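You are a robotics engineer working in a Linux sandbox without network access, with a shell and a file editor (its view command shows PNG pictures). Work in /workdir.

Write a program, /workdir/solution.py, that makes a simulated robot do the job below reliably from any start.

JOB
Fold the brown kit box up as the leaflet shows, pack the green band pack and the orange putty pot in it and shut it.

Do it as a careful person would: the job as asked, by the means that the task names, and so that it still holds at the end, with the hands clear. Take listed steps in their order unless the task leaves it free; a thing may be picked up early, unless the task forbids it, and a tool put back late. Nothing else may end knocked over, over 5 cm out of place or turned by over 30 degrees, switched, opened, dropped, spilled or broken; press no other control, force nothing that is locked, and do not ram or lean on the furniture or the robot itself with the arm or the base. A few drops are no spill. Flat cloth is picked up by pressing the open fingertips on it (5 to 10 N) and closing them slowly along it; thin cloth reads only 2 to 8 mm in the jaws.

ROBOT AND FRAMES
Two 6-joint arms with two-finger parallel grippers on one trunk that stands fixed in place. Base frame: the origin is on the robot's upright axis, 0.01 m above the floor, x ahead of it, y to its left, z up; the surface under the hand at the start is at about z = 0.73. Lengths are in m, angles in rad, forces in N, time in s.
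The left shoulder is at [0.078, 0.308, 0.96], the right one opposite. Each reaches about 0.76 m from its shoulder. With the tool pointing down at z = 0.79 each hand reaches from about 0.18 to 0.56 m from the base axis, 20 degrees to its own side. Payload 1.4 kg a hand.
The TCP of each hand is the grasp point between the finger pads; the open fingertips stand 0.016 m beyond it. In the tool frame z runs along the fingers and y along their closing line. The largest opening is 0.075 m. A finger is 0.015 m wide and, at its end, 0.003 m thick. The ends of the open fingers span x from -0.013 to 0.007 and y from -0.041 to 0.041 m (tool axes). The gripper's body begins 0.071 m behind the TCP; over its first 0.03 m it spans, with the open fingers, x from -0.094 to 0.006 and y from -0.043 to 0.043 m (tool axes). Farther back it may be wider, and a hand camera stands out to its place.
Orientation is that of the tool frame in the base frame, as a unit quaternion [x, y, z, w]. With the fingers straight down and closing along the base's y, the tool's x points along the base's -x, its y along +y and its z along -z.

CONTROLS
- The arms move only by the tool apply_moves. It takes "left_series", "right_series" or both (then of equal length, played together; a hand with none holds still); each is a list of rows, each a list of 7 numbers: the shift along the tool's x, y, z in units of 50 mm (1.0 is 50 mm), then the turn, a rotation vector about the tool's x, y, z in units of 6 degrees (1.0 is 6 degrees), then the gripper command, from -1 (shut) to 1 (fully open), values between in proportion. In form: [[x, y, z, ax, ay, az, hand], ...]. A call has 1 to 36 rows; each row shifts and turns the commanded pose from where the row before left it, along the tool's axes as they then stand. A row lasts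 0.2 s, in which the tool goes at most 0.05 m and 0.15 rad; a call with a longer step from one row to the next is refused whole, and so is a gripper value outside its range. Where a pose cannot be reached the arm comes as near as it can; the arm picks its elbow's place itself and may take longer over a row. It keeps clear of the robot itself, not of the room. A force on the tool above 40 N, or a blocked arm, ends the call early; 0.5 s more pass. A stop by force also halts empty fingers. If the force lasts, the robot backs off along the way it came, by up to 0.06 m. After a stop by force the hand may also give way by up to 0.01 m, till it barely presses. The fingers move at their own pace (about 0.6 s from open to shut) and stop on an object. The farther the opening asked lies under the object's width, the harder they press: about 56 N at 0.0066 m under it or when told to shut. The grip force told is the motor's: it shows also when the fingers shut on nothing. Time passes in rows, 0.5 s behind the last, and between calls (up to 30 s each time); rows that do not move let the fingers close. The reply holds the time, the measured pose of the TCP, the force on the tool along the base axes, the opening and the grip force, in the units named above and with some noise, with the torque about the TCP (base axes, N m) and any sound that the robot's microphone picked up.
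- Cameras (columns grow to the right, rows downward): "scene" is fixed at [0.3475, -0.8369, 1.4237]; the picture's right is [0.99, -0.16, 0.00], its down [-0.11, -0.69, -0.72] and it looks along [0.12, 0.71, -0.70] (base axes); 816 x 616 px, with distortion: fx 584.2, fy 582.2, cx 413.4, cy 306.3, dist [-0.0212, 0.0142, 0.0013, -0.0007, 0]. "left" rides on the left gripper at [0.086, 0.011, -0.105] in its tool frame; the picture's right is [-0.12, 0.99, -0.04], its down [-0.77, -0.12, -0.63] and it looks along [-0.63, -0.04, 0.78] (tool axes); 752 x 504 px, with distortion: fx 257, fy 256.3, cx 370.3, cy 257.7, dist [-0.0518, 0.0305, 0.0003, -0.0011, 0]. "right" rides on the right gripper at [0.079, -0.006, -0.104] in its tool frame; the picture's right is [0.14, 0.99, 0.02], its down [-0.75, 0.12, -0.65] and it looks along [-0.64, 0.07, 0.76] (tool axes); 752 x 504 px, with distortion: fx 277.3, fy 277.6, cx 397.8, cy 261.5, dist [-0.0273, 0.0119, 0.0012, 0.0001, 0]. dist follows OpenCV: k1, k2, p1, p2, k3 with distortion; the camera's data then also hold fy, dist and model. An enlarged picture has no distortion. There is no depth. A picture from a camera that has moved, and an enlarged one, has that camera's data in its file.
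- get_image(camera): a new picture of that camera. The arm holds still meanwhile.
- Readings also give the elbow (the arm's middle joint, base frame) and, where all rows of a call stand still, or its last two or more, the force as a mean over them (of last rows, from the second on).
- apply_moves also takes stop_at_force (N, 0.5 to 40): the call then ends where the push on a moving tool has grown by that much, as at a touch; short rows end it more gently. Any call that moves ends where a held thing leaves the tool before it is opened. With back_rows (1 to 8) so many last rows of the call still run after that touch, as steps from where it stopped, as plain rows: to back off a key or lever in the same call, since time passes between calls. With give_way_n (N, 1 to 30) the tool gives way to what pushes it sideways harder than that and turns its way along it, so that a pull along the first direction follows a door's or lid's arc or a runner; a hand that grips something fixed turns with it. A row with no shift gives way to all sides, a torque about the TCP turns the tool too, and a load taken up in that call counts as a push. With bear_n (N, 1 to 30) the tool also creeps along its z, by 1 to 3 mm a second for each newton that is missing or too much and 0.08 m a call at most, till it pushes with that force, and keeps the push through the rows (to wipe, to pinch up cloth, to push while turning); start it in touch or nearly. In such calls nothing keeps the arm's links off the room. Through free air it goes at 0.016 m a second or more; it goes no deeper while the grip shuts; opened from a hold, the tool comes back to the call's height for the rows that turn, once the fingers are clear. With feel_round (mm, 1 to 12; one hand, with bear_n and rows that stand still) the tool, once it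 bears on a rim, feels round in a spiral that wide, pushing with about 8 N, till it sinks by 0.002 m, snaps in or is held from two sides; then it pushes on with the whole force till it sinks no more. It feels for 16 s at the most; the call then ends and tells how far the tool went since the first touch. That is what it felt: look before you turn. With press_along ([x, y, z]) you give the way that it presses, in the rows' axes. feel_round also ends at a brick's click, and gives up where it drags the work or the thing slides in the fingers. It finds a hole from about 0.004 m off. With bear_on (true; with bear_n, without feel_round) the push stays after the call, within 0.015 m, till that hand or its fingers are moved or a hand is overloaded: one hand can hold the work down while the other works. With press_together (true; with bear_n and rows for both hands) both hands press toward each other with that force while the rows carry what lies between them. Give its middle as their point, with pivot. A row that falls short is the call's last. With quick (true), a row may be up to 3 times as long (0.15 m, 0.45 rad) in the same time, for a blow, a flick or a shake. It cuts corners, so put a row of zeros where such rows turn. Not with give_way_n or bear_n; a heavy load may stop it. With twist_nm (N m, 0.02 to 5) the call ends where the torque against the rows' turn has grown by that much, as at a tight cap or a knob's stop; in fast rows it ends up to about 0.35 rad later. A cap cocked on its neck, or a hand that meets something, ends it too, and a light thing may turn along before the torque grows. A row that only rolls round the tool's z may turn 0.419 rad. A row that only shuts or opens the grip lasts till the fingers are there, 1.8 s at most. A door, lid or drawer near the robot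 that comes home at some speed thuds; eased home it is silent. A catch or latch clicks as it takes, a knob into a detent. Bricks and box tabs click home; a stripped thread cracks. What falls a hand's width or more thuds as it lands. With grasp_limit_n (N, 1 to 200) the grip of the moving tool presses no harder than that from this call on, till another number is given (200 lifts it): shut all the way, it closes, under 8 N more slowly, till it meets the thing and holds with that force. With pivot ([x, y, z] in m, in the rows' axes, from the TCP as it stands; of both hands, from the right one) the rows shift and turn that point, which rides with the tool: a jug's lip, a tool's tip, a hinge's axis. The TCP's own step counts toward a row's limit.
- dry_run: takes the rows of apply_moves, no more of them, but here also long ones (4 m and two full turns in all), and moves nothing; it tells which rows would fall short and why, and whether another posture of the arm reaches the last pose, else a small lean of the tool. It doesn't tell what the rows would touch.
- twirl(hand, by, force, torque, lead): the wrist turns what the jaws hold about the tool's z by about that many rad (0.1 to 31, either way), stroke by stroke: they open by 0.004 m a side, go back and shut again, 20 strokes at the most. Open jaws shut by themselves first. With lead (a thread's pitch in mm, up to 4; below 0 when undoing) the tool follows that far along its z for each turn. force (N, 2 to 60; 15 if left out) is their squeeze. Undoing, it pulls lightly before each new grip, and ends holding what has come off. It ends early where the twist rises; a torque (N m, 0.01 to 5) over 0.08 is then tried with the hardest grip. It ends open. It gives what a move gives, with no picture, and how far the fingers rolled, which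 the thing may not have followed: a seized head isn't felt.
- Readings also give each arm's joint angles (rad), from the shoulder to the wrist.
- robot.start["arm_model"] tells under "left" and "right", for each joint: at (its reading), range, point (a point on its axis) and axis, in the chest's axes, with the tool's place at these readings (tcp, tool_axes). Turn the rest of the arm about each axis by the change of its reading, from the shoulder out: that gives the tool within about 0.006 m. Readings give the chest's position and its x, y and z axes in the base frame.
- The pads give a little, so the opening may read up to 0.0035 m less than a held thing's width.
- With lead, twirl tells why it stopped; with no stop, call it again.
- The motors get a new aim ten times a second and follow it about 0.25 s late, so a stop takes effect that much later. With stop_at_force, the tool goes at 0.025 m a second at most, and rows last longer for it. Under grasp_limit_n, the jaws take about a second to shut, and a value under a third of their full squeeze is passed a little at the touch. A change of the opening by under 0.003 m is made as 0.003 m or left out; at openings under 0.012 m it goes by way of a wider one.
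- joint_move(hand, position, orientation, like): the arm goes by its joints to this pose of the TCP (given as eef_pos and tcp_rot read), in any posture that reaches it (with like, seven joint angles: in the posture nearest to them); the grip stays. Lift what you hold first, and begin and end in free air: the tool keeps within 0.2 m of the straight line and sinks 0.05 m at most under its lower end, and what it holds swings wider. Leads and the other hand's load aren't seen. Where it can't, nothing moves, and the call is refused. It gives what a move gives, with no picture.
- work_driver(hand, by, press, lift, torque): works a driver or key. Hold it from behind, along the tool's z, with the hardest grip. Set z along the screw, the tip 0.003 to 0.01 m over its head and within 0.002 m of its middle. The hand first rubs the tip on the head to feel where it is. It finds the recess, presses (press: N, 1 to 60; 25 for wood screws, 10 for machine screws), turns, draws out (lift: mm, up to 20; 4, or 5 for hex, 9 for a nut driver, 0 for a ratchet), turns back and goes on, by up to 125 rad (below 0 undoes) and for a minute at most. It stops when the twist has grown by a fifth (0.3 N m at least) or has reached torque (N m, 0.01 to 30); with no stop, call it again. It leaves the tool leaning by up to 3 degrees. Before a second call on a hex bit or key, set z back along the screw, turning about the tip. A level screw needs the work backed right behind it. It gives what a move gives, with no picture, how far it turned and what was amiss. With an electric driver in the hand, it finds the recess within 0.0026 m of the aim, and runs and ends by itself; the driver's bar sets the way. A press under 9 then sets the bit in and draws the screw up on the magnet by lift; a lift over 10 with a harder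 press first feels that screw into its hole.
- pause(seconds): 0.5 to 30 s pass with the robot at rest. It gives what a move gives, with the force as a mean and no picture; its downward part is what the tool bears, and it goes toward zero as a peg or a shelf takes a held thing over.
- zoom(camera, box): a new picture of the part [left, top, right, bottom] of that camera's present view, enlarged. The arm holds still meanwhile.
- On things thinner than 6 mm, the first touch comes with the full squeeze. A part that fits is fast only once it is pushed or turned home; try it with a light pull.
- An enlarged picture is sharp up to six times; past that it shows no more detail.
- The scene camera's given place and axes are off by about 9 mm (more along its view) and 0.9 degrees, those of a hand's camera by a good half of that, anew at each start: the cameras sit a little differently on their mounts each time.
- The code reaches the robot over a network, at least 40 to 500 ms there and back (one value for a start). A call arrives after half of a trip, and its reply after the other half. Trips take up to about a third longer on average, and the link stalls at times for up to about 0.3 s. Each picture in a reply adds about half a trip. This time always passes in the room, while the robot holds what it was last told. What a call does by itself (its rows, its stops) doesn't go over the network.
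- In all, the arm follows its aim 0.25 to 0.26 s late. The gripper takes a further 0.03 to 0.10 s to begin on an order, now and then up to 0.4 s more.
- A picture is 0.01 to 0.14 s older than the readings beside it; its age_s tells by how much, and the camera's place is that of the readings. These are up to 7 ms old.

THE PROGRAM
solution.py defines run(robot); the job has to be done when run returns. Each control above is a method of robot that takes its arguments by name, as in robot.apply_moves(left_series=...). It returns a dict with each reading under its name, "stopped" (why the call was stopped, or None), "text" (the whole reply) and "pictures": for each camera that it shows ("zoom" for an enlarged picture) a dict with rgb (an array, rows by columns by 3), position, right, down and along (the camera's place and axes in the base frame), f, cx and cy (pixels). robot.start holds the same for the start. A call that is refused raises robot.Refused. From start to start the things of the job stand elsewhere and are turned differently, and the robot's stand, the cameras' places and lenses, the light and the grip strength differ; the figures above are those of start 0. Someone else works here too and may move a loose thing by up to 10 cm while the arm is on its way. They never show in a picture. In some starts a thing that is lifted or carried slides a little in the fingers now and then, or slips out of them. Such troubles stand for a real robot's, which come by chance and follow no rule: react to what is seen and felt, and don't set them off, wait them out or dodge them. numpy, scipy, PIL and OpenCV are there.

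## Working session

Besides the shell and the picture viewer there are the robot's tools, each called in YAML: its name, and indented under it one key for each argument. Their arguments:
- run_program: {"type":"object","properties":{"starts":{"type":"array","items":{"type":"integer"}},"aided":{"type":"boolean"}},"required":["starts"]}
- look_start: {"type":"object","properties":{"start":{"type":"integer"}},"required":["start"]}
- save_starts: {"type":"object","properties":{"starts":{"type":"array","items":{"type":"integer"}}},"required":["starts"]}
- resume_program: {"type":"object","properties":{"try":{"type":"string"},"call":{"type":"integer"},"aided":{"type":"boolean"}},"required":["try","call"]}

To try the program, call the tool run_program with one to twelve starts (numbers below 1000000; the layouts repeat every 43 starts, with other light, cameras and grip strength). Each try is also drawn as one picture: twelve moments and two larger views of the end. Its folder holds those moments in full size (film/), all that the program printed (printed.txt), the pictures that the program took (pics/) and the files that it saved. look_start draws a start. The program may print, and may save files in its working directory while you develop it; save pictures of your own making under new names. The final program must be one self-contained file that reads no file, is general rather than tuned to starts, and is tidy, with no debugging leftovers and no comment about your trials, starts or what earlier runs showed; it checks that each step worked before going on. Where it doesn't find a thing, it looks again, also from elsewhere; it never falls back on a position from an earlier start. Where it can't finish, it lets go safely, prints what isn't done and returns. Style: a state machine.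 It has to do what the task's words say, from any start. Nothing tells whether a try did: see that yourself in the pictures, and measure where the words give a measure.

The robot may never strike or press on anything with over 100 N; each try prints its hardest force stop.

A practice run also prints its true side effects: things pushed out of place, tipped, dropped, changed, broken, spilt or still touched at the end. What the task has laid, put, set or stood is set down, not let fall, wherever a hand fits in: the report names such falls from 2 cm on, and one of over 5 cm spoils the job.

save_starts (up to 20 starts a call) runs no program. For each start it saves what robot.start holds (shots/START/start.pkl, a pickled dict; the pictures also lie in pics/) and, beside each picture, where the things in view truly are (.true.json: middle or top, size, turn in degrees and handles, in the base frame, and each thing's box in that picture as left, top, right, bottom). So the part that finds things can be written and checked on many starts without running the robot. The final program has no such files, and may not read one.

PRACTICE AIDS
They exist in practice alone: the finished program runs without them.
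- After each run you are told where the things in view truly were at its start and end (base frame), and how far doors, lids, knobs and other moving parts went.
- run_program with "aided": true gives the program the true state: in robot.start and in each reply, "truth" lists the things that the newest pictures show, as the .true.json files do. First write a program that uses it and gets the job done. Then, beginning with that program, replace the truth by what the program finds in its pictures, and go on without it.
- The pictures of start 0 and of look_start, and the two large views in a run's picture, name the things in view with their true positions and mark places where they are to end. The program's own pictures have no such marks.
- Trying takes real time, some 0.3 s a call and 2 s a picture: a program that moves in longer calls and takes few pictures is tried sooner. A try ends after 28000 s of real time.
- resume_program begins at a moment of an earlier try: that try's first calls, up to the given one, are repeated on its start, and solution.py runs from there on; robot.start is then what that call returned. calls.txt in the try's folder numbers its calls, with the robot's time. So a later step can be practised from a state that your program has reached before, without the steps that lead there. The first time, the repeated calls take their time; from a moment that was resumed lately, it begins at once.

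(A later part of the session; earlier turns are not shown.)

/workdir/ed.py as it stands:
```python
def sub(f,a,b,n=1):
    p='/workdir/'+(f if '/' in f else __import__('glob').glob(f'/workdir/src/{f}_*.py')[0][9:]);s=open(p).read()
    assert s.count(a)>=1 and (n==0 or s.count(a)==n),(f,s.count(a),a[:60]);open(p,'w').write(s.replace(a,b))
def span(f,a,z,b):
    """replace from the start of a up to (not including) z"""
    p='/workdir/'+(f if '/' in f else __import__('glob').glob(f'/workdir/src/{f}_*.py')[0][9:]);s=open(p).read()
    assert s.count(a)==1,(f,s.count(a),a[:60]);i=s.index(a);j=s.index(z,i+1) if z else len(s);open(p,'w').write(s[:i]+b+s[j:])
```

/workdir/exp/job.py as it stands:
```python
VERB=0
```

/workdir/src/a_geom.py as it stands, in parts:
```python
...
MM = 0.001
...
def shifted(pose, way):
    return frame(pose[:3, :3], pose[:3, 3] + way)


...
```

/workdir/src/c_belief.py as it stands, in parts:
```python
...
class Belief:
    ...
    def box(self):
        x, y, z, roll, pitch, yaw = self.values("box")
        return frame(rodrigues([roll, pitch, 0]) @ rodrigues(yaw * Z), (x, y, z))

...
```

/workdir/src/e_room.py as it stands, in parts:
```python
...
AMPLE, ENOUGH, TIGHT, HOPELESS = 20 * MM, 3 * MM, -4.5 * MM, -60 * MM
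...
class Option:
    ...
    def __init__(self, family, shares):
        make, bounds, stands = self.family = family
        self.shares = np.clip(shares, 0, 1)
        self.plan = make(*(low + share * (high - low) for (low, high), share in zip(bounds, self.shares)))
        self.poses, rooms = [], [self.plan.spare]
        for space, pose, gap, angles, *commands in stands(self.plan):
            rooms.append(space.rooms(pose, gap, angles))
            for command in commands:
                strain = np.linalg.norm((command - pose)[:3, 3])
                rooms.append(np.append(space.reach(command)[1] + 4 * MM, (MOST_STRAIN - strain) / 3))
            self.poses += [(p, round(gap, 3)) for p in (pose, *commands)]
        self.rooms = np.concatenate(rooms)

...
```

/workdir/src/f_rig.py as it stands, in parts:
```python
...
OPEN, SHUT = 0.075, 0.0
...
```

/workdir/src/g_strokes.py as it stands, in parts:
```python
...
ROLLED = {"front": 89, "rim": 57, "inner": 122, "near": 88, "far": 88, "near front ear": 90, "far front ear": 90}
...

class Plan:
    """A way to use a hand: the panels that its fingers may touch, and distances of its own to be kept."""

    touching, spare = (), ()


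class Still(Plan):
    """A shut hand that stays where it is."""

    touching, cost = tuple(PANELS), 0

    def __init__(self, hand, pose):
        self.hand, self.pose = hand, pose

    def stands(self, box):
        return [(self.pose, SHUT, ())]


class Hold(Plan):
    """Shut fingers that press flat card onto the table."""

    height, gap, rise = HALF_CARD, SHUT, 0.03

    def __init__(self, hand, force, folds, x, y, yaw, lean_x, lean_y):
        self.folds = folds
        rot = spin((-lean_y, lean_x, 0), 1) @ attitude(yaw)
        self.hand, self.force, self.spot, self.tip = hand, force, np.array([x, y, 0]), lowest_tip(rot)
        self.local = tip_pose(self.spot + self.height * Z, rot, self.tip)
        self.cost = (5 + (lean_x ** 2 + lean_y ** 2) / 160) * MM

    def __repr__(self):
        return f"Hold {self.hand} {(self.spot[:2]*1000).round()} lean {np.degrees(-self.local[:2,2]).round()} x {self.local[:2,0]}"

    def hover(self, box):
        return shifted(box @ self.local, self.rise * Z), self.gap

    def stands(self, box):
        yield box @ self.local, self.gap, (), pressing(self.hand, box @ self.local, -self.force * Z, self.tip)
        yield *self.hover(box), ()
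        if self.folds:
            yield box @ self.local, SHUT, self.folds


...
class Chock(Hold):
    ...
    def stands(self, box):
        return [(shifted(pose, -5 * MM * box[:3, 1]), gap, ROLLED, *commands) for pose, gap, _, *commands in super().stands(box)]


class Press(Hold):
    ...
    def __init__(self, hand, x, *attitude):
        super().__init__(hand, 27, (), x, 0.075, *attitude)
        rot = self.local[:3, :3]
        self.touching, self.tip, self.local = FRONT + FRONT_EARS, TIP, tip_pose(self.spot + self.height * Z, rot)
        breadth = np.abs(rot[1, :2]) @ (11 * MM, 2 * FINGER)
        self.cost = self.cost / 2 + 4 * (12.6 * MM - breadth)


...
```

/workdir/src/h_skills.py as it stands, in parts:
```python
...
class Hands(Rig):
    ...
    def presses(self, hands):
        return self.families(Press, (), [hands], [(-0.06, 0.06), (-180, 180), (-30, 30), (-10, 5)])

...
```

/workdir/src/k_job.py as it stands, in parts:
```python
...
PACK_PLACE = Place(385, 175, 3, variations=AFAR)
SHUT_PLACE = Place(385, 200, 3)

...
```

```bash
cd /workdir && cat > tmp/f7.py <<'EOF'
from ed import *
span('g','class Plan:','class Hold(Plan)','''class Plan:
    """A way to use a hand: the panels that its fingers may touch, distances of its own to be kept,
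    and further poses and openings that the other hand must leave room for."""

    touching, spare, poses = (), (), ()


class Still(Plan):
    """A shut hand that stays where it is."""

    def __init__(self, hand, pose):
        self.hand, self.poses, self.cost = hand, [(pose, SHUT)], 0

    def __repr__(self):
        return "Still"

    def stands(self, box):
        return []


''')
sub('e','self.poses, rooms = [], [','self.poses, rooms = list(self.plan.poses), [')
sub('g','''        return [(shifted(pose, -5 * MM * box[:3, 1]), gap, ROLLED, *commands) for pose, gap, _, *commands in super().stands(box)]''','''        return [(shifted(pose, -5 * MM * box[:3, 1]), gap, ROLLED, shifted(pose, 6 * MM * box[:3, 1]), *commands)
                for pose, gap, _, *commands in super().stands(box)]''')
sub('g','''4 * (12.6 * MM - breadth)''','''4 * (12.6 * MM - breadth) + 0.1 * max(-rot[1, 2] - 0.09, 0)''')
sub('h','(-30, 30), (-10, 5)]','(-30, 30), (-10, 20)]')
EOF
PYTHONPATH=. python3 tmp/f7.py; ./mk exp/job.py; ./FK 4 8 10 12; grep -h -E "roomiest.*Still|planned Clasp" tmp/fake{4,8,10,12}/log.txt | cut -c1-100
```

```text
4 cpu74 t540 n235 short0 shifts3
   run:3053 > main:3060 > run:2696 > front:2931 > perform:2815 > <lambda>:2931 > roll:1825 > _clinch:37 > clinch:1921 > choose:1624 > roomiest:989 > best_teams:978 > draw:972 > __init__:939 > _amin:47
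8 cpu140 t631 n263 short0 shifts6
   run:3053 > main:3060 > run:2696 > front:2931 > perform:2815 > <lambda>:2931 > roll:1825 > _clinch:37 > clinch:1921 > choose:1624 > roomiest:989 > best_teams:978 > draw:972 > __init__:939 > _amin:47
10 cpu77 t564 n238 short0 shifts3
   run:3053 > main:3060 > run:2696 > front:2931 > perform:2815 > <lambda>:2931 > roll:1825 > _clinch:37 > clinch:1921 > choose:1624 > roomiest:989 > best_teams:978 > draw:972 > __init__:939 > _amin:47
12 cpu33 t437 n207 short0 shifts1
   run:3053 > main:3060 > run:2696 > front:2931 > perform:2815 > <lambda>:2931 > roll:1825 > _clinch:37 > clinch:1921 > choose:1624 > roomiest:989 > best_teams:978 > draw:972 > __init__:939 > _amin:47
Tuck-r-far:4(2) Clasp-l-inner:0(8) 
Tuck-r-far:4(4) Tuck-l-near:2(2) Push-l-inner:7(3) Clasp-l-inner:0(10) 
Prise-r-near:4(3) Tuck-r-far:8(2) Push-l-inner:2(1) Clasp-l-inner:1(6) 

#213 planned Clasp left inner at25 f1 p-14 g0 Hold right [-19.  60.] lean [-25. -37.] x [-0.8  0.5]
#241 planned Clasp left inner at-24 f-1 p-15 g0 Hold right [ 2. 60.] lean [ 24. -18.] x [0.3 0.9]
#215 planned Clasp left inner at23 f1 p-16 g0 Hold right [-31.  60.] lean [-22. -39.] x [-0.9  0.4]
#188 planned Clasp left inner at25 f1 p2 g0 Hold right [-19.  60.] lean [-26. -32.] x [-0.8  0.5]
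```

```bash
cd /workdir && cat > tmp/f8.py <<'EOF'
from ed import *
sub('g','''    """A shut hand that stays where it is."""

    def __init__(self, hand, pose):
        self.hand, self.poses, self.cost = hand, [(pose, SHUT)], 0''','''    """A shut hand that stays where it is."""

    cost, spare = 0, [AMPLE]

    def __init__(self, hand, pose):
        self.hand, self.poses = hand, [(pose, SHUT)]''')
sub('g','''ROLLED, shifted(pose, 6 * MM * box[:3, 1]), *commands)
                for pose''','''ROLLED, *commands) for pose''')
EOF
PYTHONPATH=. python3 tmp/f8.py; ./mk exp/job.py; ./FK 4 7 10 12; grep -h -E "roomiest.*Still|planned Clasp" tmp/fake{4,7,10,12}/log.txt | cut -c1-100
```

```text
4 cpu92 t1034 n421 short0 shifts5
7 cpu175 t1148 n449 short0 shifts10
10 cpu95 t1167 n446 short0 shifts7
12 cpu94 t1021 n418 short0 shifts5
Tuck-r-far:4(2) Clasp-l-inner:0(1) Take-r-green:0(1) Poke-r-lid:7(7) 
Tuck-l-far:9(3) Tuck-l-near:-2(9) Clasp-l-inner:5(2) Prise-r-near:6(2) Poke-r-lid:2(1) Poke-r-lid:2(3) 
Prise-r-near:4(3) Tuck-r-far:8(2) Push-l-inner:2(1) Push-r-flap:1(1) Take-r-green:1(1) Take-r-green:1(1) Poke-r-lid:6(7) 
Prise-r-near:3(2) Poke-r-lid:2(1) Take-l-orang:0(8) Poke-r-lid:6(7) 
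#207 planned Clasp left inner at6 f1 p-17 g0 Hold right [-39.  60.] lean [-20. -39.] x [-0.9  0.3]
#230 roomiest 10.7 7 Hold left [-50.  75.] lean [-5.  3.] x [-0.7 -0.8] Still
#233 planned Clasp left inner at25 f1 p9 g0 Hold right [-40.  60.] lean [  1. -31.] x [-0.8  0.5]
#254 roomiest 4.8 19 Hold left [ 4. 75.] lean [11.  6.] x [-0.8 -0.5] Still
#215 planned Clasp left inner at19 f1 p-15 g0 Hold right [-37.  60.] lean [-22. -39.] x [-0.9  0.3]
#238 roomiest 4.3 27 Hold left [-26.  75.] lean [-7.  7.] x [-0.9  0.3] Still
#188 planned Clasp left inner at9 f1 p5 g0 Hold right [-27.  60.] lean [-25. -35.] x [-0.9  0.4]
#207 roomiest 7.7 16 Hold left [-20.  75.] lean [7. 7.] x [-0.8 -0.6] Still
```

```bash
cd /workdir && grep -h -E "stand" tmp/fake{4,10,12}/log.txt | tail -8; sed -i 's/^SHUT_PLACE = Place(385, 200, 3)/SHUT_PLACE = Place(385, 168, 3)/' src/k_job.py; ./mk exp/job.py
```

```text
#378 stand [ 406. -233.    3.] -3.7 1
#387 stand [395.  -4.   3.] -18.8 1
#387 stand [396. -29.   3.] -10.8 1
#387 stand [396. -29.  -7.] -1.8 1
#387 stand [396. -29.  13.] -15.4 1
#387 stand [410. -29.   3.] -10.7 0
#387 stand [395. -27.   3.] -11.1 2
#387 stand [398. -63.   3.] 6.6 1
```

run_program:
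  starts: [0,2,3,5,6,8,9,10,11,13,14,16]
  aided: true

```text
start 0: the program ran to its end; ended at 979 s after 462 calls; force stops 0; side effects: none; picture: runs/087_start0/film.png
truly, at the start (base frame, m): brown kit box middle [0.387, -0.178, 0.732], turned -168.0 degrees; green band pack middle [0.556, 0.026, 0.749], turned 94.0 degrees; brown kit box inside top [0.388, -0.18, 0.733], turned -168.0 degrees; orange putty pot middle [0.591, -0.101, 0.752], turned 96.0 degrees; blue lead middle [0.452, 0.393, 0.743]; brown kit box right side middle [0.272, -0.202, 0.732], turned to -0.0 degrees (shut 90.0, open 0.0); red lead middle [0.452, 0.361, 0.743]; brown kit box back wall middle [0.409, -0.284, 0.732], turned to 0.0 degrees (shut 90.0, open 0.0); brown kit box right back ear middle [0.294, -0.307, 0.732], turned to -0.0 degrees (shut 90.0, open 0.0); black lead middle [0.453, 0.33, 0.743]; brown kit box front wall middle [0.366, -0.072, 0.732], turned to 0.1 degrees (shut 90.0, open 0.0); brown kit box right front ear middle [0.25, -0.097, 0.732], turned to 0.1 degrees (shut 90.0, open 0.0); blue plug middle [0.223, 0.39, 0.747], turned 90.0 degrees; red plug middle [0.224, 0.359, 0.747], turned -88.0 degrees; yellow lead middle [0.453, 0.299, 0.743]; brown kit box wall top middle [0.36, -0.043, 0.732], turned to 0.0 degrees (shut 90.0, open 0.0)
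truly, at the end (base frame, m): brown kit box middle [0.394, -0.126, 0.732], turned 169.0 degrees; green band pack middle [0.556, 0.026, 0.749], turned 94.0 degrees; brown kit box inside top [0.394, -0.128, 0.733], turned 169.0 degrees; orange putty pot middle [0.591, -0.101, 0.752], turned 96.0 degrees; brown kit box lid flap middle [0.336, -0.43, 0.732], turned to 1.0 degrees (shut 90.0, open 0.0); blue shorts middle [0.378, -0.62, 0.761], its own corners (two of the hem, then the upper outer ends) [[0.329, -0.608, 0.731], [0.334, -0.738, 0.732], [0.441, -0.749, 0.735], [0.471, -0.603, 0.733]], the middle of its top edge [0.394, -0.702, 0.732], 19% lying open; brown kit box right lid wing middle [0.248, -0.316, 0.732], turned to 0.6 degrees (shut 90.0, open 0.0); brown kit box lid middle [0.354, -0.334, 0.732], turned to 0.0 degrees (shut 90.0, open 0.0); blue lead middle [0.452, 0.393, 0.743]; brown kit box left lid wing middle [0.459, -0.357, 0.732], turned to 0.1 degrees (shut 90.0, open 0.0); brown kit box right back ear middle [0.318, -0.192, 0.759], turned to 89.0 degrees (shut 90.0, open 0.0); suction unit middle [0.324, 0.179, 0.789], turned -179.0 degrees; brown kit box back wall middle [0.374, -0.233, 0.732], turned to -0.0 degrees (shut 90.0, open 0.0); electrotherapy board middle [0.453, 0.27, 0.735], turned -179.0 degrees; brown kit box left back ear middle [0.442, -0.213, 0.759], turned to 94.7 degrees (shut 90.0, open 0.0); brown kit box right side middle [0.304, -0.109, 0.758], turned to 88.7 degrees (shut 90.0, open 0.0)
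truly, parts that move: brown kit box right side turns from 90 (shut) to 0 (open) degrees: -0 at the start, -0 to 145.6 on the way, 88.7 at the end; brown kit box back wall turns from 90 (shut) to 0 (open) degrees: 0 at the start, -11 to 1.9 on the way, -0 at the end; brown kit box right back ear turns from 90 (shut) to 0 (open) degrees: -0 at the start, -26 to 152.2 on the way, 89 at the end; brown kit box front wall turns from 90 (shut) to 0 (open) degrees: 0.1 at the start, -2.1 to 93 on the way, 89.4 at the end; brown kit box right front ear turns from 90 (shut) to 0 (open) degrees: 0.1 at the start, -26 to 131.7 on the way, 89.6 at the end; brown kit box wall top turns from 90 (shut) to 0 (open) degrees: 0 at the start, -0.3 to 92.8 on the way, 70.8 at the end; brown kit box left side turns from 90 (shut) to 0 (open) degrees: -0 at the start, -0 to 139.4 on the way, 88.3 at the end; brown kit box inner wall turns from 90 (shut) to 0 (open) degrees: 0 at the start, 0 to 110.1 on the way, 103.8 at the end
Not done: rolling the front wall over till its tabs click, and all that follows it (the tabs do not click).

start 2: the program ran to its end; ended at 1442 s after 671 calls; force stops 0; side effects: none; picture: runs/087_start2/film.png
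truly, at the start (base frame, m): brown kit box middle [0.436, -0.22, 0.733], turned -158.0 degrees; green band pack middle [0.61, 0.029, 0.751], turned -65.0 degrees; brown kit box inside top [0.436, -0.222, 0.735], turned -158.0 degrees; orange putty pot middle [0.621, -0.087, 0.754], turned -177.0 degrees; brown kit box right side middle [0.326, -0.264, 0.733], turned to 0.0 degrees (shut 90.0, open 0.0); blue lead middle [0.455, 0.391, 0.745]; brown kit box right back ear middle [0.366, -0.364, 0.734], turned to 0.3 degrees (shut 90.0, open 0.0); red lead middle [0.457, 0.36, 0.745]; brown kit box back wall middle [0.476, -0.321, 0.734], turned to 0.3 degrees (shut 90.0, open 0.0); black lead middle [0.459, 0.328, 0.745]; blue plug middle [0.227, 0.376, 0.749], turned 93.0 degrees; brown kit box right front ear middle [0.286, -0.164, 0.733], turned to 0.3 degrees (shut 90.0, open 0.0); yellow lead middle [0.461, 0.298, 0.745]; brown kit box front wall middle [0.396, -0.12, 0.733], turned to 0.1 degrees (shut 90.0, open 0.0); red plug middle [0.229, 0.345, 0.749], turned -85.0 degrees; black plug middle [0.231, 0.314, 0.749], turned 93.0 degrees
truly, at the end (base frame, m): brown kit box middle [0.383, -0.06, 0.733], turned -176.0 degrees; green band pack middle [0.352, -0.053, 0.744], turned -96.0 degrees; brown kit box inside top [0.384, -0.061, 0.735], turned -176.0 degrees; orange putty pot middle [0.421, -0.063, 0.747], turned 134.0 degrees; brown kit box lid flap middle [0.398, -0.247, 0.916], turned to 68.1 degrees (shut 90.0, open 0.0); blue plug middle [0.227, 0.376, 0.749], turned 93.0 degrees; red plug middle [0.229, 0.345, 0.749], turned -85.0 degrees; brown kit box right lid wing middle [0.309, -0.212, 0.846], turned to 92.9 degrees (shut 90.0, open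 0.0); blue shorts middle [0.414, -0.584, 0.761], its own corners (two of the hem, then the upper outer ends) [[0.363, -0.569, 0.733], [0.398, -0.726, 0.733], [0.496, -0.709, 0.736], [0.507, -0.562, 0.735]], the middle of its top edge [0.443, -0.668, 0.733], 20% lying open; black plug middle [0.231, 0.314, 0.749], turned 93.0 degrees; brown kit box lid middle [0.396, -0.221, 0.833], turned to 18.7 degrees (shut 90.0, open 0.0); blue lead middle [0.455, 0.391, 0.745]; red lead middle [0.457, 0.36, 0.745]; black lead middle [0.459, 0.328, 0.745]; brown kit box left lid wing middle [0.479, -0.199, 0.846], turned to 98.0 degrees (shut 90.0, open 0.0); yellow lead middle [0.461, 0.298, 0.745]
truly, parts that move: brown kit box right side turns from 90 (shut) to 0 (open) degrees: 0 at the start, 0 to 146.7 on the way, 90 at the end; brown kit box right back ear turns from 90 (shut) to 0 (open) degrees: 0.3 at the start, -27.9 to 157.3 on the way, 91.6 at the end; brown kit box back wall turns from 90 (shut) to 0 (open) degrees: 0.3 at the start, -1 to 90 on the way, 40.1 at the end; brown kit box right front ear turns from 90 (shut) to 0 (open) degrees: 0.3 at the start, -27.9 to 139.7 on the way, 89.6 at the end; brown kit box front wall turns from 90 (shut) to 0 (open) degrees: 0.1 at the start, -0 to 91.7 on the way, 89.5 at the end; brown kit box wall top turns from 90 (shut) to 0 (open) degrees: 0 at the start, -0.3 to 88.2 on the way, 85.9 at the end; brown kit box right lid wing turns from 90 (shut) to 0 (open) degrees: 0 at the start, 0 to 159.6 on the way, 92.9 at the end; brown kit box lid turns from 90 (shut) to 0 (open) degrees: 0.9 at the start, -0.3 to 45.2 on the way, 18.7 at the end
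Not done: shutting the lid, and all that follows it (the lid does not stay shut).

start 3: the program ran to its end; ended at 1690 s after 753 calls; force stops 0; side effects: none; picture: runs/087_start3/film.png
truly, at the start (base frame, m): brown kit box middle [0.425, -0.093, 0.746], turned 150.0 degrees; green band pack middle [0.636, 0.085, 0.764], turned -70.0 degrees; brown kit box inside top [0.425, -0.095, 0.748], turned 150.0 degrees; orange putty pot middle [0.671, -0.005, 0.767], turned -156.0 degrees; suction unit middle [0.417, 0.237, 0.803], turned -178.0 degrees; brown kit box right front ear middle [0.377, 0.059, 0.746], turned to -0.0 degrees (shut 90.0, open 0.0); brown kit box right back ear middle [0.269, -0.128, 0.746], turned to 0.0 degrees (shut 90.0, open 0.0); brown kit box back wall middle [0.371, -0.187, 0.746], turned to -0.0 degrees (shut 90.0, open 0.0); brown kit box right lid wing middle [0.225, -0.226, 0.746], turned to 0.0 degrees (shut 90.0, open 0.0); brown kit box right side middle [0.323, -0.035, 0.746], turned to 0.0 degrees (shut 90.0, open 0.0); brown kit box lid middle [0.32, -0.277, 0.746], turned to -0.0 degrees (shut 90.0, open 0.0); green plug middle [0.315, 0.321, 0.762], turned 92.0 degrees; brown kit box wall top middle [0.494, 0.026, 0.746], turned to -0.0 degrees (shut 90.0, open 0.0); brown kit box front wall middle [0.479, 0.0, 0.746], turned to -0.0 degrees (shut 90.0, open 0.0); brown kit box inner wall middle [0.509, 0.052, 0.746], turned to -0.0 degrees (shut 90.0, open 0.0); brown kit box left back ear middle [0.474, -0.245, 0.746], turned to 0.0 degrees (shut 90.0, open 0.0)
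truly, at the end (base frame, m): brown kit box middle [0.369, 0.005, 0.746], turned 164.0 degrees; blue shorts middle [0.494, -0.565, 0.778], its own corners (two of the hem, then the upper outer ends) [[0.443, -0.559, 0.746], [0.454, -0.678, 0.746], [0.563, -0.686, 0.75], [0.582, -0.536, 0.748]], the middle of its top edge [0.516, -0.643, 0.746], 19% lying open; suction unit middle [0.417, 0.237, 0.803], turned -178.0 degrees; blue lead middle [0.538, 0.454, 0.758]; red lead middle [0.539, 0.423, 0.758]; black lead middle [0.541, 0.391, 0.758]; yellow lead middle [0.542, 0.361, 0.758]; electrotherapy board middle [0.543, 0.332, 0.75], turned -178.0 degrees; brown kit box right front ear middle [0.33, 0.098, 0.773], turned to 89.6 degrees (shut 90.0, open 0.0)
truly, parts that move: brown kit box right front ear turns from 90 (shut) to 0 (open) degrees: -0 at the start, -26.9 to 136.4 on the way, 89.6 at the end; brown kit box right back ear turns from 90 (shut) to 0 (open) degrees: 0 at the start, -26.8 to 161.2 on the way, 89.5 at the end; brown kit box back wall turns from 90 (shut) to 0 (open) degrees: -0 at the start, -1.4 to 90.6 on the way, 87.8 at the end; brown kit box right lid wing turns from 90 (shut) to 0 (open) degrees: 0 at the start, 0 to 158.8 on the way, 91.7 at the end; brown kit box right side turns from 90 (shut) to 0 (open) degrees: 0 at the start, 0 to 145.9 on the way, 89.8 at the end; brown kit box lid turns from 90 (shut) to 0 (open) degrees: -0 at the start, -0.3 to 94.7 on the way, 94.7 at the end; brown kit box wall top turns from 90 (shut) to 0 (open) degrees: -0 at the start, -0.3 to 89.5 on the way, 85.2 at the end; brown kit box front wall turns from 90 (shut) to 0 (open) degrees: -0 at the start, -0 to 91.8 on the way, 89.5 at the end

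start 5: the program ran to its end; ended at 1793 s after 874 calls; force stops 0; side effects: none; picture: runs/087_start5/film.png
truly, at the start (base frame, m): brown kit box middle [0.433, -0.054, 0.749], turned -155.0 degrees; green band pack middle [0.614, 0.173, 0.767], turned 96.0 degrees; brown kit box inside top [0.434, -0.055, 0.751], turned -155.0 degrees; orange putty pot middle [0.596, 0.072, 0.77], turned -12.0 degrees; suction unit middle [0.344, 0.324, 0.806], turned -175.0 degrees; brown kit box right lid wing middle [0.426, -0.294, 0.749], turned to 0.0 degrees (shut 90.0, open 0.0); brown kit box inner wall middle [0.363, 0.098, 0.749], turned to 0.0 degrees (shut 90.0, open 0.0); brown kit box right back ear middle [0.371, -0.201, 0.749], turned to 0.0 degrees (shut 90.0, open 0.0); brown kit box wall top middle [0.375, 0.072, 0.749], turned to 0.0 degrees (shut 90.0, open 0.0); brown kit box lid middle [0.522, -0.245, 0.749], turned to 0.0 degrees (shut 90.0, open 0.0); blue shorts middle [0.452, -0.475, 0.781], its own corners (two of the hem, then the upper outer ends) [[0.401, -0.47, 0.749], [0.417, -0.589, 0.749], [0.526, -0.593, 0.753], [0.54, -0.442, 0.751]], the middle of its top edge [0.477, -0.552, 0.749], 19% lying open; brown kit box front wall middle [0.388, 0.045, 0.749], turned to -0.0 degrees (shut 90.0, open 0.0); brown kit box lid flap middle [0.563, -0.335, 0.749], turned to 0.0 degrees (shut 90.0, open 0.0); brown kit box back wall middle [0.479, -0.152, 0.749], turned to -0.0 degrees (shut 90.0, open 0.0); brown kit box left front ear middle [0.495, 0.093, 0.749], turned to -0.0 degrees (shut 90.0, open 0.0); brown kit box right front ear middle [0.281, -0.006, 0.749], turned to -0.0 degrees (shut 90.0, open 0.0)
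truly, at the end (base frame, m): brown kit box middle [0.391, 0.082, 0.749], turned -178.0 degrees; green band pack middle [0.355, 0.095, 0.76], turned -89.0 degrees; brown kit box inside top [0.391, 0.08, 0.751], turned -178.0 degrees; orange putty pot middle [0.426, 0.082, 0.763], turned 43.0 degrees; suction unit middle [0.344, 0.324, 0.806], turned -175.0 degrees; blue shorts middle [0.452, -0.475, 0.781], its own corners (two of the hem, then the upper outer ends) [[0.401, -0.47, 0.749], [0.417, -0.589, 0.749], [0.526, -0.593, 0.753], [0.54, -0.442, 0.751]], the middle of its top edge [0.477, -0.552, 0.749], 18% lying open; electrotherapy board middle [0.467, 0.424, 0.753], turned -175.0 degrees; brown kit box wall top middle [0.388, 0.16, 0.803], turned to 87.2 degrees (shut 90.0, open 0.0); brown kit box front wall middle [0.388, 0.164, 0.776], turned to 89.5 degrees (shut 90.0, open 0.0); brown kit box lid flap middle [0.399, -0.102, 0.933], turned to 69.7 degrees (shut 90.0, open 0.0); brown kit box inner wall middle [0.388, 0.157, 0.777], turned to 92.0 degrees (shut 90.0, open 0.0); muscle stimulator middle [0.603, 0.345, 0.806], turned -175.0 degrees; brown kit box right lid wing middle [0.312, -0.065, 0.863], turned to 96.0 degrees (shut 90.0, open 0.0); brown kit box lid middle [0.398, -0.078, 0.85], turned to 19.5 degrees (shut 90.0, open 0.0)
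truly, parts that move: brown kit box right lid wing turns from 90 (shut) to 0 (open) degrees: 0 at the start, 0 to 165 on the way, 96 at the end; brown kit box inner wall turns from 90 (shut) to 0 (open) degrees: 0 at the start, -0.6 to 122.9 on the way, 92 at the end; brown kit box right back ear turns from 90 (shut) to 0 (open) degrees: 0 at the start, -18.5 to 160.4 on the way, 92.9 at the end; brown kit box wall top turns from 90 (shut) to 0 (open) degrees: 0 at the start, 0 to 90.3 on the way, 87.2 at the end; brown kit box lid turns from 90 (shut) to 0 (open) degrees: 0 at the start, -0.3 to 40.2 on the way, 19.5 at the end; brown kit box front wall turns from 90 (shut) to 0 (open) degrees: -0 at the start, -0 to 94.2 on the way, 89.5 at the end; brown kit box lid flap turns from 90 (shut) to 0 (open) degrees: 0 at the start, 0 to 122 on the way, 69.7 at the end; brown kit box back wall turns from 90 (shut) to 0 (open) degrees: -0 at the start, -5.3 to 90.6 on the way, 40.6 at the end
Not done: shutting the lid, and all that follows it (the lid does not stay shut).

start 6: the program ran to its end; ended at 568 s after 211 calls; force stops 0; side effects: none; picture: runs/087_start6/film.png
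truly, at the start (base frame, m): brown kit box middle [0.45, -0.13, 0.744], turned 175.0 degrees; green band pack middle [0.682, 0.009, 0.761], turned 100.0 degrees; brown kit box inside top [0.45, -0.132, 0.745], turned 175.0 degrees; orange putty pot middle [0.656, -0.105, 0.764], turned -60.0 degrees; suction unit middle [0.395, 0.186, 0.801], turned -178.0 degrees; brown kit box right back ear middle [0.324, -0.228, 0.744], turned to 0.0 degrees (shut 90.0, open 0.0); brown kit box right lid wing middle [0.326, -0.335, 0.744], turned to 0.0 degrees (shut 90.0, open 0.0); brown kit box right side middle [0.332, -0.121, 0.744], turned to 0.0 degrees (shut 90.0, open 0.0); brown kit box right front ear middle [0.341, -0.013, 0.744], turned to -0.0 degrees (shut 90.0, open 0.0); brown kit box back wall middle [0.442, -0.238, 0.744], turned to -0.0 degrees (shut 90.0, open 0.0); green plug middle [0.293, 0.27, 0.759], turned 92.0 degrees; brown kit box lid middle [0.434, -0.34, 0.744], turned to 0.0 degrees (shut 90.0, open 0.0); brown kit box inner wall middle [0.463, 0.037, 0.744], turned to -0.0 degrees (shut 90.0, open 0.0); brown kit box wall top middle [0.461, 0.008, 0.744], turned to -0.0 degrees (shut 90.0, open 0.0); yellow plug middle [0.291, 0.301, 0.759], turned 91.0 degrees; brown kit box front wall middle [0.459, -0.022, 0.744], turned to -0.0 degrees (shut 90.0, open 0.0)
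truly, at the end (base frame, m): brown kit box middle [0.451, -0.126, 0.744], turned 176.0 degrees; green band pack middle [0.682, 0.009, 0.761], turned 100.0 degrees; brown kit box inside top [0.451, -0.128, 0.745], turned 176.0 degrees; orange putty pot middle [0.656, -0.105, 0.764], turned -60.0 degrees; blue plug middle [0.287, 0.394, 0.759], turned 91.0 degrees; red plug middle [0.289, 0.363, 0.759], turned -86.0 degrees; black plug middle [0.29, 0.332, 0.759], turned 92.0 degrees; brown kit box right lid wing middle [0.328, -0.332, 0.744], turned to 0.0 degrees (shut 90.0, open 0.0); brown kit box lid flap middle [0.428, -0.435, 0.744], turned to 0.0 degrees (shut 90.0, open 0.0); brown kit box lid middle [0.435, -0.337, 0.744], turned to 0.0 degrees (shut 90.0, open 0.0); blue shorts middle [0.473, -0.616, 0.775], its own corners (two of the hem, then the upper outer ends) [[0.422, -0.61, 0.743], [0.434, -0.728, 0.744], [0.543, -0.737, 0.747], [0.562, -0.586, 0.745]], the middle of its top edge [0.495, -0.694, 0.744], 19% lying open; brown kit box right back ear middle [0.333, -0.225, 0.762], turned to 0.0 degrees (shut 90.0, open 0.0); blue lead middle [0.516, 0.404, 0.755]; red lead middle [0.517, 0.372, 0.755]; suction unit middle [0.395, 0.186, 0.801], turned -178.0 degrees; black lead middle [0.519, 0.341, 0.755]
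truly, parts that move: brown kit box right back ear turns from 90 (shut) to 0 (open) degrees: 0 at the start, 0 to 0 on the way, 0 at the end; brown kit box right lid wing turns from 90 (shut) to 0 (open) degrees: 0 at the start, 0 to 0 on the way, 0 at the end; brown kit box right side turns from 90 (shut) to 0 (open) degrees: 0 at the start, 0 to 81.1 on the way, 44.6 at the end; brown kit box right front ear turns from 90 (shut) to 0 (open) degrees: -0 at the start, -0 to -0 on the way, 0 at the end; brown kit box back wall turns from 90 (shut) to 0 (open) degrees: -0 at the start, -0 to -0 on the way, -0 at the end; brown kit box lid turns from 90 (shut) to 0 (open) degrees: 0 at the start, 0 to 0 on the way, 0 at the end; brown kit box inner wall turns from 90 (shut) to 0 (open) degrees: -0 at the start, -0 to -0 on the way, -0 at the end; brown kit box wall top turns from 90 (shut) to 0 (open) degrees: -0 at the start, -0 to -0 on the way, -0 at the end
Not done: folding the sides up, and all that follows it (the box does not look as expected).

start 8: the program ran to its end; ended at 1385 s after 570 calls; force stops 0; side effects: none; picture: runs/087_start8/film.png
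truly, at the start (base frame, m): brown kit box middle [0.279, -0.178, 0.744], turned 166.0 degrees; green band pack middle [0.519, -0.016, 0.761], turned 83.0 degrees; brown kit box inside top [0.279, -0.18, 0.745], turned 166.0 degrees; orange putty pot middle [0.52, -0.129, 0.764], turned -70.0 degrees; blue plug middle [0.22, 0.37, 0.759], turned 82.0 degrees; red plug middle [0.216, 0.339, 0.759], turned -95.0 degrees; black plug middle [0.213, 0.309, 0.759], turned 83.0 degrees; yellow plug middle [0.209, 0.278, 0.759], turned 82.0 degrees; blue lead middle [0.447, 0.344, 0.755]; red lead middle [0.443, 0.313, 0.755]; green plug middle [0.206, 0.247, 0.759], turned 83.0 degrees; black lead middle [0.44, 0.282, 0.755]; yellow lead middle [0.437, 0.252, 0.755]; brown kit box back wall middle [0.253, -0.283, 0.744], turned to -0.0 degrees (shut 90.0, open 0.0); suction unit middle [0.294, 0.148, 0.801], turned 173.0 degrees; green lead middle [0.433, 0.221, 0.755]
truly, at the end (base frame, m): brown kit box middle [0.36, -0.177, 0.744], turned 179.0 degrees; green band pack middle [0.521, -0.016, 0.761], turned 84.0 degrees; brown kit box inside top [0.36, -0.179, 0.746], turned 179.0 degrees; orange putty pot middle [0.523, -0.129, 0.764], turned -69.0 degrees; brown kit box lid flap middle [0.356, -0.487, 0.744], turned to 0.0 degrees (shut 90.0, open 0.0); brown kit box right lid wing middle [0.25, -0.391, 0.744], turned to 0.1 degrees (shut 90.0, open 0.0); blue plug middle [0.22, 0.37, 0.759], turned 82.0 degrees; brown kit box lid middle [0.357, -0.389, 0.744], turned to 0.0 degrees (shut 90.0, open 0.0); blue shorts middle [0.245, -0.656, 0.775], its own corners (two of the hem, then the upper outer ends) [[0.195, -0.642, 0.744], [0.188, -0.761, 0.744],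 [0.294, -0.786, 0.747], [0.337, -0.641, 0.746]], the middle of its top edge [0.254, -0.736, 0.744], 19% lying open; brown kit box right back ear middle [0.291, -0.256, 0.776], turned to 87.7 degrees (shut 90.0, open 0.0); blue lead middle [0.447, 0.344, 0.755]; brown kit box back wall middle [0.359, -0.286, 0.744], turned to -0.0 degrees (shut 90.0, open 0.0); brown kit box left lid wing middle [0.465, -0.393, 0.744], turned to 0.1 degrees (shut 90.0, open 0.0); brown kit box left back ear middle [0.426, -0.253, 0.775], turned to 97.4 degrees (shut 90.0, open 0.0); brown kit box right side middle [0.263, -0.176, 0.77], turned to 78.0 degrees (shut 90.0, open 0.0); suction unit middle [0.294, 0.148, 0.801], turned 173.0 degrees
truly, parts that move: brown kit box back wall turns from 90 (shut) to 0 (open) degrees: -0 at the start, -0.7 to 1.7 on the way, -0 at the end; brown kit box left back ear turns from 90 (shut) to 0 (open) degrees: 0 at the start, -14.8 to 163.2 on the way, 97.4 at the end; brown kit box lid turns from 90 (shut) to 0 (open) degrees: 0 at the start, 0 to 0.9 on the way, 0 at the end; brown kit box left side turns from 90 (shut) to 0 (open) degrees: 0 at the start, 0 to 141.8 on the way, 81.3 at the end; brown kit box left lid wing turns from 90 (shut) to 0 (open) degrees: 0 at the start, 0 to 0.1 on the way, 0.1 at the end; brown kit box right side turns from 90 (shut) to 0 (open) degrees: 0 at the start, 0 to 141.1 on the way, 78 at the end; brown kit box front wall turns from 90 (shut) to 0 (open) degrees: -0 at the start, -0.5 to 90.7 on the way, 12.8 at the end; brown kit box wall top turns from 90 (shut) to 0 (open) degrees: -0 at the start, -5.3 to 98.3 on the way, 12.5 at the end
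Not done: rolling the front wall over till its tabs click, and all that follows it (the front wall does not stay up).

start 9: the program ran to its end; ended at 2078 s after 917 calls; force stops 0; side effects: none; picture: runs/087_start9/film.png
truly, at the start (base frame, m): brown kit box middle [0.403, -0.193, 0.746], turned -178.0 degrees; green band pack middle [0.657, 0.011, 0.764], turned -90.0 degrees; brown kit box inside top [0.403, -0.195, 0.748], turned -178.0 degrees; orange putty pot middle [0.635, -0.112, 0.767], turned -140.0 degrees; blue plug middle [0.31, 0.4, 0.762], turned 86.0 degrees; red plug middle [0.308, 0.369, 0.762], turned -92.0 degrees; black plug middle [0.307, 0.338, 0.762], turned 86.0 degrees; yellow plug middle [0.305, 0.307, 0.762], turned 86.0 degrees; brown kit box right side middle [0.284, -0.197, 0.746], turned to 0.0 degrees (shut 90.0, open 0.0); brown kit box right back ear middle [0.288, -0.304, 0.746], turned to -0.0 degrees (shut 90.0, open 0.0); green plug middle [0.303, 0.276, 0.762], turned 86.0 degrees; brown kit box back wall middle [0.406, -0.302, 0.746], turned to 0.0 degrees (shut 90.0, open 0.0); brown kit box right front ear middle [0.282, -0.089, 0.746], turned to 0.0 degrees (shut 90.0, open 0.0); brown kit box front wall middle [0.4, -0.085, 0.746], turned to 0.0 degrees (shut 90.0, open 0.0); brown kit box right lid wing middle [0.301, -0.411, 0.747], turned to -0.0 degrees (shut 90.0, open 0.0); brown kit box wall top middle [0.399, -0.055, 0.746], turned to 0.0 degrees (shut 90.0, open 0.0)
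truly, at the end (base frame, m): brown kit box middle [0.415, -0.054, 0.746], turned -158.0 degrees; green band pack middle [0.386, -0.065, 0.757], turned 141.0 degrees; brown kit box inside top [0.415, -0.056, 0.748], turned -158.0 degrees; orange putty pot middle [0.45, -0.04, 0.76], turned -172.0 degrees; blue shorts middle [0.399, -0.631, 0.778], its own corners (two of the hem, then the upper outer ends) [[0.348, -0.612, 0.746], [0.344, -0.739, 0.746], [0.451, -0.761, 0.75], [0.491, -0.617, 0.748]], the middle of its top edge [0.408, -0.712, 0.746], 18% lying open; brown kit box right lid wing middle [0.394, -0.233, 0.853], turned to 93.8 degrees (shut 90.0, open 0.0); brown kit box lid flap middle [0.492, -0.249, 0.916], turned to 68.8 degrees (shut 90.0, open 0.0); brown kit box lid middle [0.478, -0.214, 0.837], turned to 15.0 degrees (shut 90.0, open 0.0); blue lead middle [0.538, 0.387, 0.758]; suction unit middle [0.397, 0.183, 0.803], turned 177.0 degrees; red lead middle [0.537, 0.356, 0.758]; black lead middle [0.535, 0.324, 0.758]; yellow lead middle [0.534, 0.294, 0.758]; brown kit box right back ear middle [0.386, -0.15, 0.773], turned to 88.9 degrees (shut 90.0, open 0.0); green lead middle [0.531, 0.263, 0.758]; electrotherapy board middle [0.532, 0.265, 0.75], turned 177.0 degrees
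truly, parts that move: brown kit box right side turns from 90 (shut) to 0 (open) degrees: 0 at the start, 0 to 145.7 on the way, 90.2 at the end; brown kit box right back ear turns from 90 (shut) to 0 (open) degrees: -0 at the start, -26.3 to 152.7 on the way, 88.9 at the end; brown kit box back wall turns from 90 (shut) to 0 (open) degrees: 0 at the start, -2.8 to 86.7 on the way, 36.1 at the end; brown kit box right front ear turns from 90 (shut) to 0 (open) degrees: 0 at the start, -26.4 to 137.4 on the way, 89.6 at the end; brown kit box front wall turns from 90 (shut) to 0 (open) degrees: 0 at the start, 0 to 93.5 on the way, 89.5 at the end; brown kit box right lid wing turns from 90 (shut) to 0 (open) degrees: -0 at the start, -0 to 160.3 on the way, 93.8 at the end; brown kit box wall top turns from 90 (shut) to 0 (open) degrees: 0 at the start, -0.2 to 90.1 on the way, 87.2 at the end; brown kit box lid turns from 90 (shut) to 0 (open) degrees: 0.5 at the start, -1.2 to 36.1 on the way, 15 at the end
Not done: shutting the lid, and all that follows it (the lid does not stay shut).

start 10: the program ran to its end; ended at 1309 s after 628 calls; force stops 0; side effects: none; picture: runs/087_start10/film.png
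truly, at the start (base frame, m): brown kit box middle [0.431, -0.194, 0.745], turned 175.0 degrees; green band pack middle [0.686, -0.003, 0.762], turned -87.0 degrees; brown kit box inside top [0.431, -0.195, 0.746], turned 175.0 degrees; orange putty pot middle [0.675, -0.12, 0.765], turned -61.0 degrees; blue plug middle [0.317, 0.375, 0.76], turned 91.0 degrees; red plug middle [0.318, 0.344, 0.76], turned -87.0 degrees; black plug middle [0.319, 0.313, 0.76], turned 91.0 degrees; yellow plug middle [0.32, 0.282, 0.76], turned 91.0 degrees; green plug middle [0.321, 0.252, 0.76], turned 92.0 degrees; brown kit box right side middle [0.313, -0.182, 0.745], turned to 0.0 degrees (shut 90.0, open 0.0); brown kit box right back ear middle [0.303, -0.29, 0.745], turned to 0.0 degrees (shut 90.0, open 0.0); brown kit box back wall middle [0.421, -0.301, 0.745], turned to -0.0 degrees (shut 90.0, open 0.0); brown kit box right front ear middle [0.324, -0.075, 0.745], turned to -0.0 degrees (shut 90.0, open 0.0); brown kit box right lid wing middle [0.304, -0.397, 0.745], turned to 0.0 degrees (shut 90.0, open 0.0); brown kit box front wall middle [0.441, -0.086, 0.745], turned to -0.0 degrees (shut 90.0, open 0.0); brown kit box lid middle [0.411, -0.404, 0.745], turned to 0.0 degrees (shut 90.0, open 0.0)
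truly, at the end (base frame, m): brown kit box middle [0.426, -0.152, 0.745], turned 177.0 degrees; green band pack middle [0.686, -0.003, 0.762], turned -87.0 degrees; brown kit box inside top [0.426, -0.154, 0.746], turned 177.0 degrees; orange putty pot middle [0.675, -0.12, 0.765], turned -61.0 degrees; blue plug middle [0.317, 0.375, 0.76], turned 91.0 degrees; brown kit box right lid wing middle [0.306, -0.36, 0.745], turned to 0.1 degrees (shut 90.0, open 0.0); red plug middle [0.318, 0.344, 0.76], turned -87.0 degrees; brown kit box lid flap middle [0.407, -0.461, 0.745], turned to 0.0 degrees (shut 90.0, open 0.0); brown kit box lid middle [0.413, -0.363, 0.745], turned to 0.0 degrees (shut 90.0, open 0.0); brown kit box right back ear middle [0.352, -0.225, 0.778], turned to 91.5 degrees (shut 90.0, open 0.0); blue shorts middle [0.492, -0.636, 0.776], its own corners (two of the hem, then the upper outer ends) [[0.441, -0.629, 0.744], [0.451, -0.748, 0.744], [0.56, -0.758, 0.748], [0.581, -0.608, 0.746]], the middle of its top edge [0.513, -0.714, 0.744], 19% lying open; brown kit box back wall middle [0.419, -0.26, 0.745], turned to -0.0 degrees (shut 90.0, open 0.0); brown kit box left lid wing middle [0.52, -0.373, 0.745], turned to 0.2 degrees (shut 90.0, open 0.0); brown kit box left back ear middle [0.486, -0.232, 0.774], turned to 94.7 degrees (shut 90.0, open 0.0); blue lead middle [0.545, 0.383, 0.756]; red lead middle [0.547, 0.352, 0.756]
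truly, parts that move: brown kit box right side turns from 90 (shut) to 0 (open) degrees: 0 at the start, 0 to 139.6 on the way, 75.6 at the end; brown kit box right back ear turns from 90 (shut) to 0 (open) degrees: 0 at the start, -10.4 to 157.2 on the way, 91.5 at the end; brown kit box back wall turns from 90 (shut) to 0 (open) degrees: -0 at the start, -1.7 to 1 on the way, -0 at the end; brown kit box right front ear turns from 90 (shut) to 0 (open) degrees: -0 at the start, -10.4 to 132.2 on the way, 76.5 at the end; brown kit box right lid wing turns from 90 (shut) to 0 (open) degrees: 0 at the start, 0 to 0.1 on the way, 0.1 at the end; brown kit box front wall turns from 90 (shut) to 0 (open) degrees: -0 at the start, -0 to 92.4 on the way, 16.3 at the end; brown kit box lid turns from 90 (shut) to 0 (open) degrees: 0 at the start, 0 to 1.3 on the way, 0 at the end; brown kit box wall top turns from 90 (shut) to 0 (open) degrees: -0 at the start, -6.6 to 97.4 on the way, 13.6 at the end
Not done: rolling the front wall over till its tabs click, and all that follows it (the front wall does not stay up).

start 11: the program ran to its end; ended at 1669 s after 759 calls; force stops 1, the hardest at 40 N; side effects: none; picture: runs/087_start11/film.png
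truly, at the start (base frame, m): brown kit box middle [0.347, -0.08, 0.743], turned 164.0 degrees; green band pack middle [0.606, 0.036, 0.761], turned 111.0 degrees; brown kit box inside top [0.346, -0.082, 0.745], turned 164.0 degrees; orange putty pot middle [0.574, -0.08, 0.764], turned -146.0 degrees; suction unit middle [0.38, 0.219, 0.8], turned 174.0 degrees; brown kit box inner wall middle [0.393, 0.081, 0.743], turned to -0.0 degrees (shut 90.0, open 0.0); brown kit box wall top middle [0.385, 0.053, 0.743], turned to -0.0 degrees (shut 90.0, open 0.0); brown kit box right front ear middle [0.263, 0.056, 0.743], turned to -0.0 degrees (shut 90.0, open 0.0); brown kit box front wall middle [0.377, 0.024, 0.743], turned to -0.0 degrees (shut 90.0, open 0.0); brown kit box back wall middle [0.317, -0.184, 0.743], turned to -0.0 degrees (shut 90.0, open 0.0); brown kit box right side middle [0.233, -0.048, 0.743], turned to -0.0 degrees (shut 90.0, open 0.0); brown kit box right back ear middle [0.204, -0.151, 0.743], turned to 0.0 degrees (shut 90.0, open 0.0); brown kit box left front ear middle [0.49, -0.009, 0.743], turned to -0.0 degrees (shut 90.0, open 0.0); brown kit box lid middle [0.289, -0.283, 0.743], turned to 0.0 degrees (shut 90.0, open 0.0); brown kit box left back ear middle [0.431, -0.216, 0.743], turned to 0.0 degrees (shut 90.0, open 0.0); brown kit box right lid wing middle [0.185, -0.257, 0.743], turned to 0.0 degrees (shut 90.0, open 0.0)
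truly, at the end (base frame, m): brown kit box middle [0.409, -0.003, 0.743], turned -161.0 degrees; blue shorts middle [0.339, -0.586, 0.775], its own corners (two of the hem, then the upper outer ends) [[0.289, -0.572, 0.743], [0.283, -0.691, 0.743], [0.39, -0.716, 0.747], [0.431, -0.57, 0.745]], the middle of its top edge [0.349, -0.666, 0.743], 19% lying open; suction unit middle [0.38, 0.219, 0.8], turned 174.0 degrees; blue lead middle [0.531, 0.417, 0.755]; red lead middle [0.528, 0.385, 0.755]; black lead middle [0.525, 0.354, 0.755]; yellow lead middle [0.522, 0.324, 0.755]; green lead middle [0.518, 0.293, 0.755]; electrotherapy board middle [0.518, 0.295, 0.747], turned 174.0 degrees
truly, parts that move: brown kit box inner wall turns from 90 (shut) to 0 (open) degrees: -0 at the start, -0 to 107.9 on the way, 90.2 at the end; brown kit box wall top turns from 90 (shut) to 0 (open) degrees: -0 at the start, -0 to 90.9 on the way, 89 at the end; brown kit box right front ear turns from 90 (shut) to 0 (open) degrees: -0 at the start, -25.4 to 137.3 on the way, 89.6 at the end; brown kit box front wall turns from 90 (shut) to 0 (open) degrees: -0 at the start, -0 to 93.1 on the way, 89.5 at the end; brown kit box back wall turns from 90 (shut) to 0 (open) degrees: -0 at the start, -2.4 to 90.6 on the way, 87.8 at the end; brown kit box right side turns from 90 (shut) to 0 (open) degrees: -0 at the start, -0 to 145.4 on the way, 90.7 at the end; brown kit box right back ear turns from 90 (shut) to 0 (open) degrees: 0 at the start, -25.4 to 162.1 on the way, 89.8 at the end; brown kit box left front ear turns from 90 (shut) to 0 (open) degrees: -0 at the start, -13.3 to 131.8 on the way, 89.6 at the end

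start 13: the program ran to its end; ended at 1536 s after 742 calls; force stops 0; side effects: none; picture: runs/087_start13/film.png
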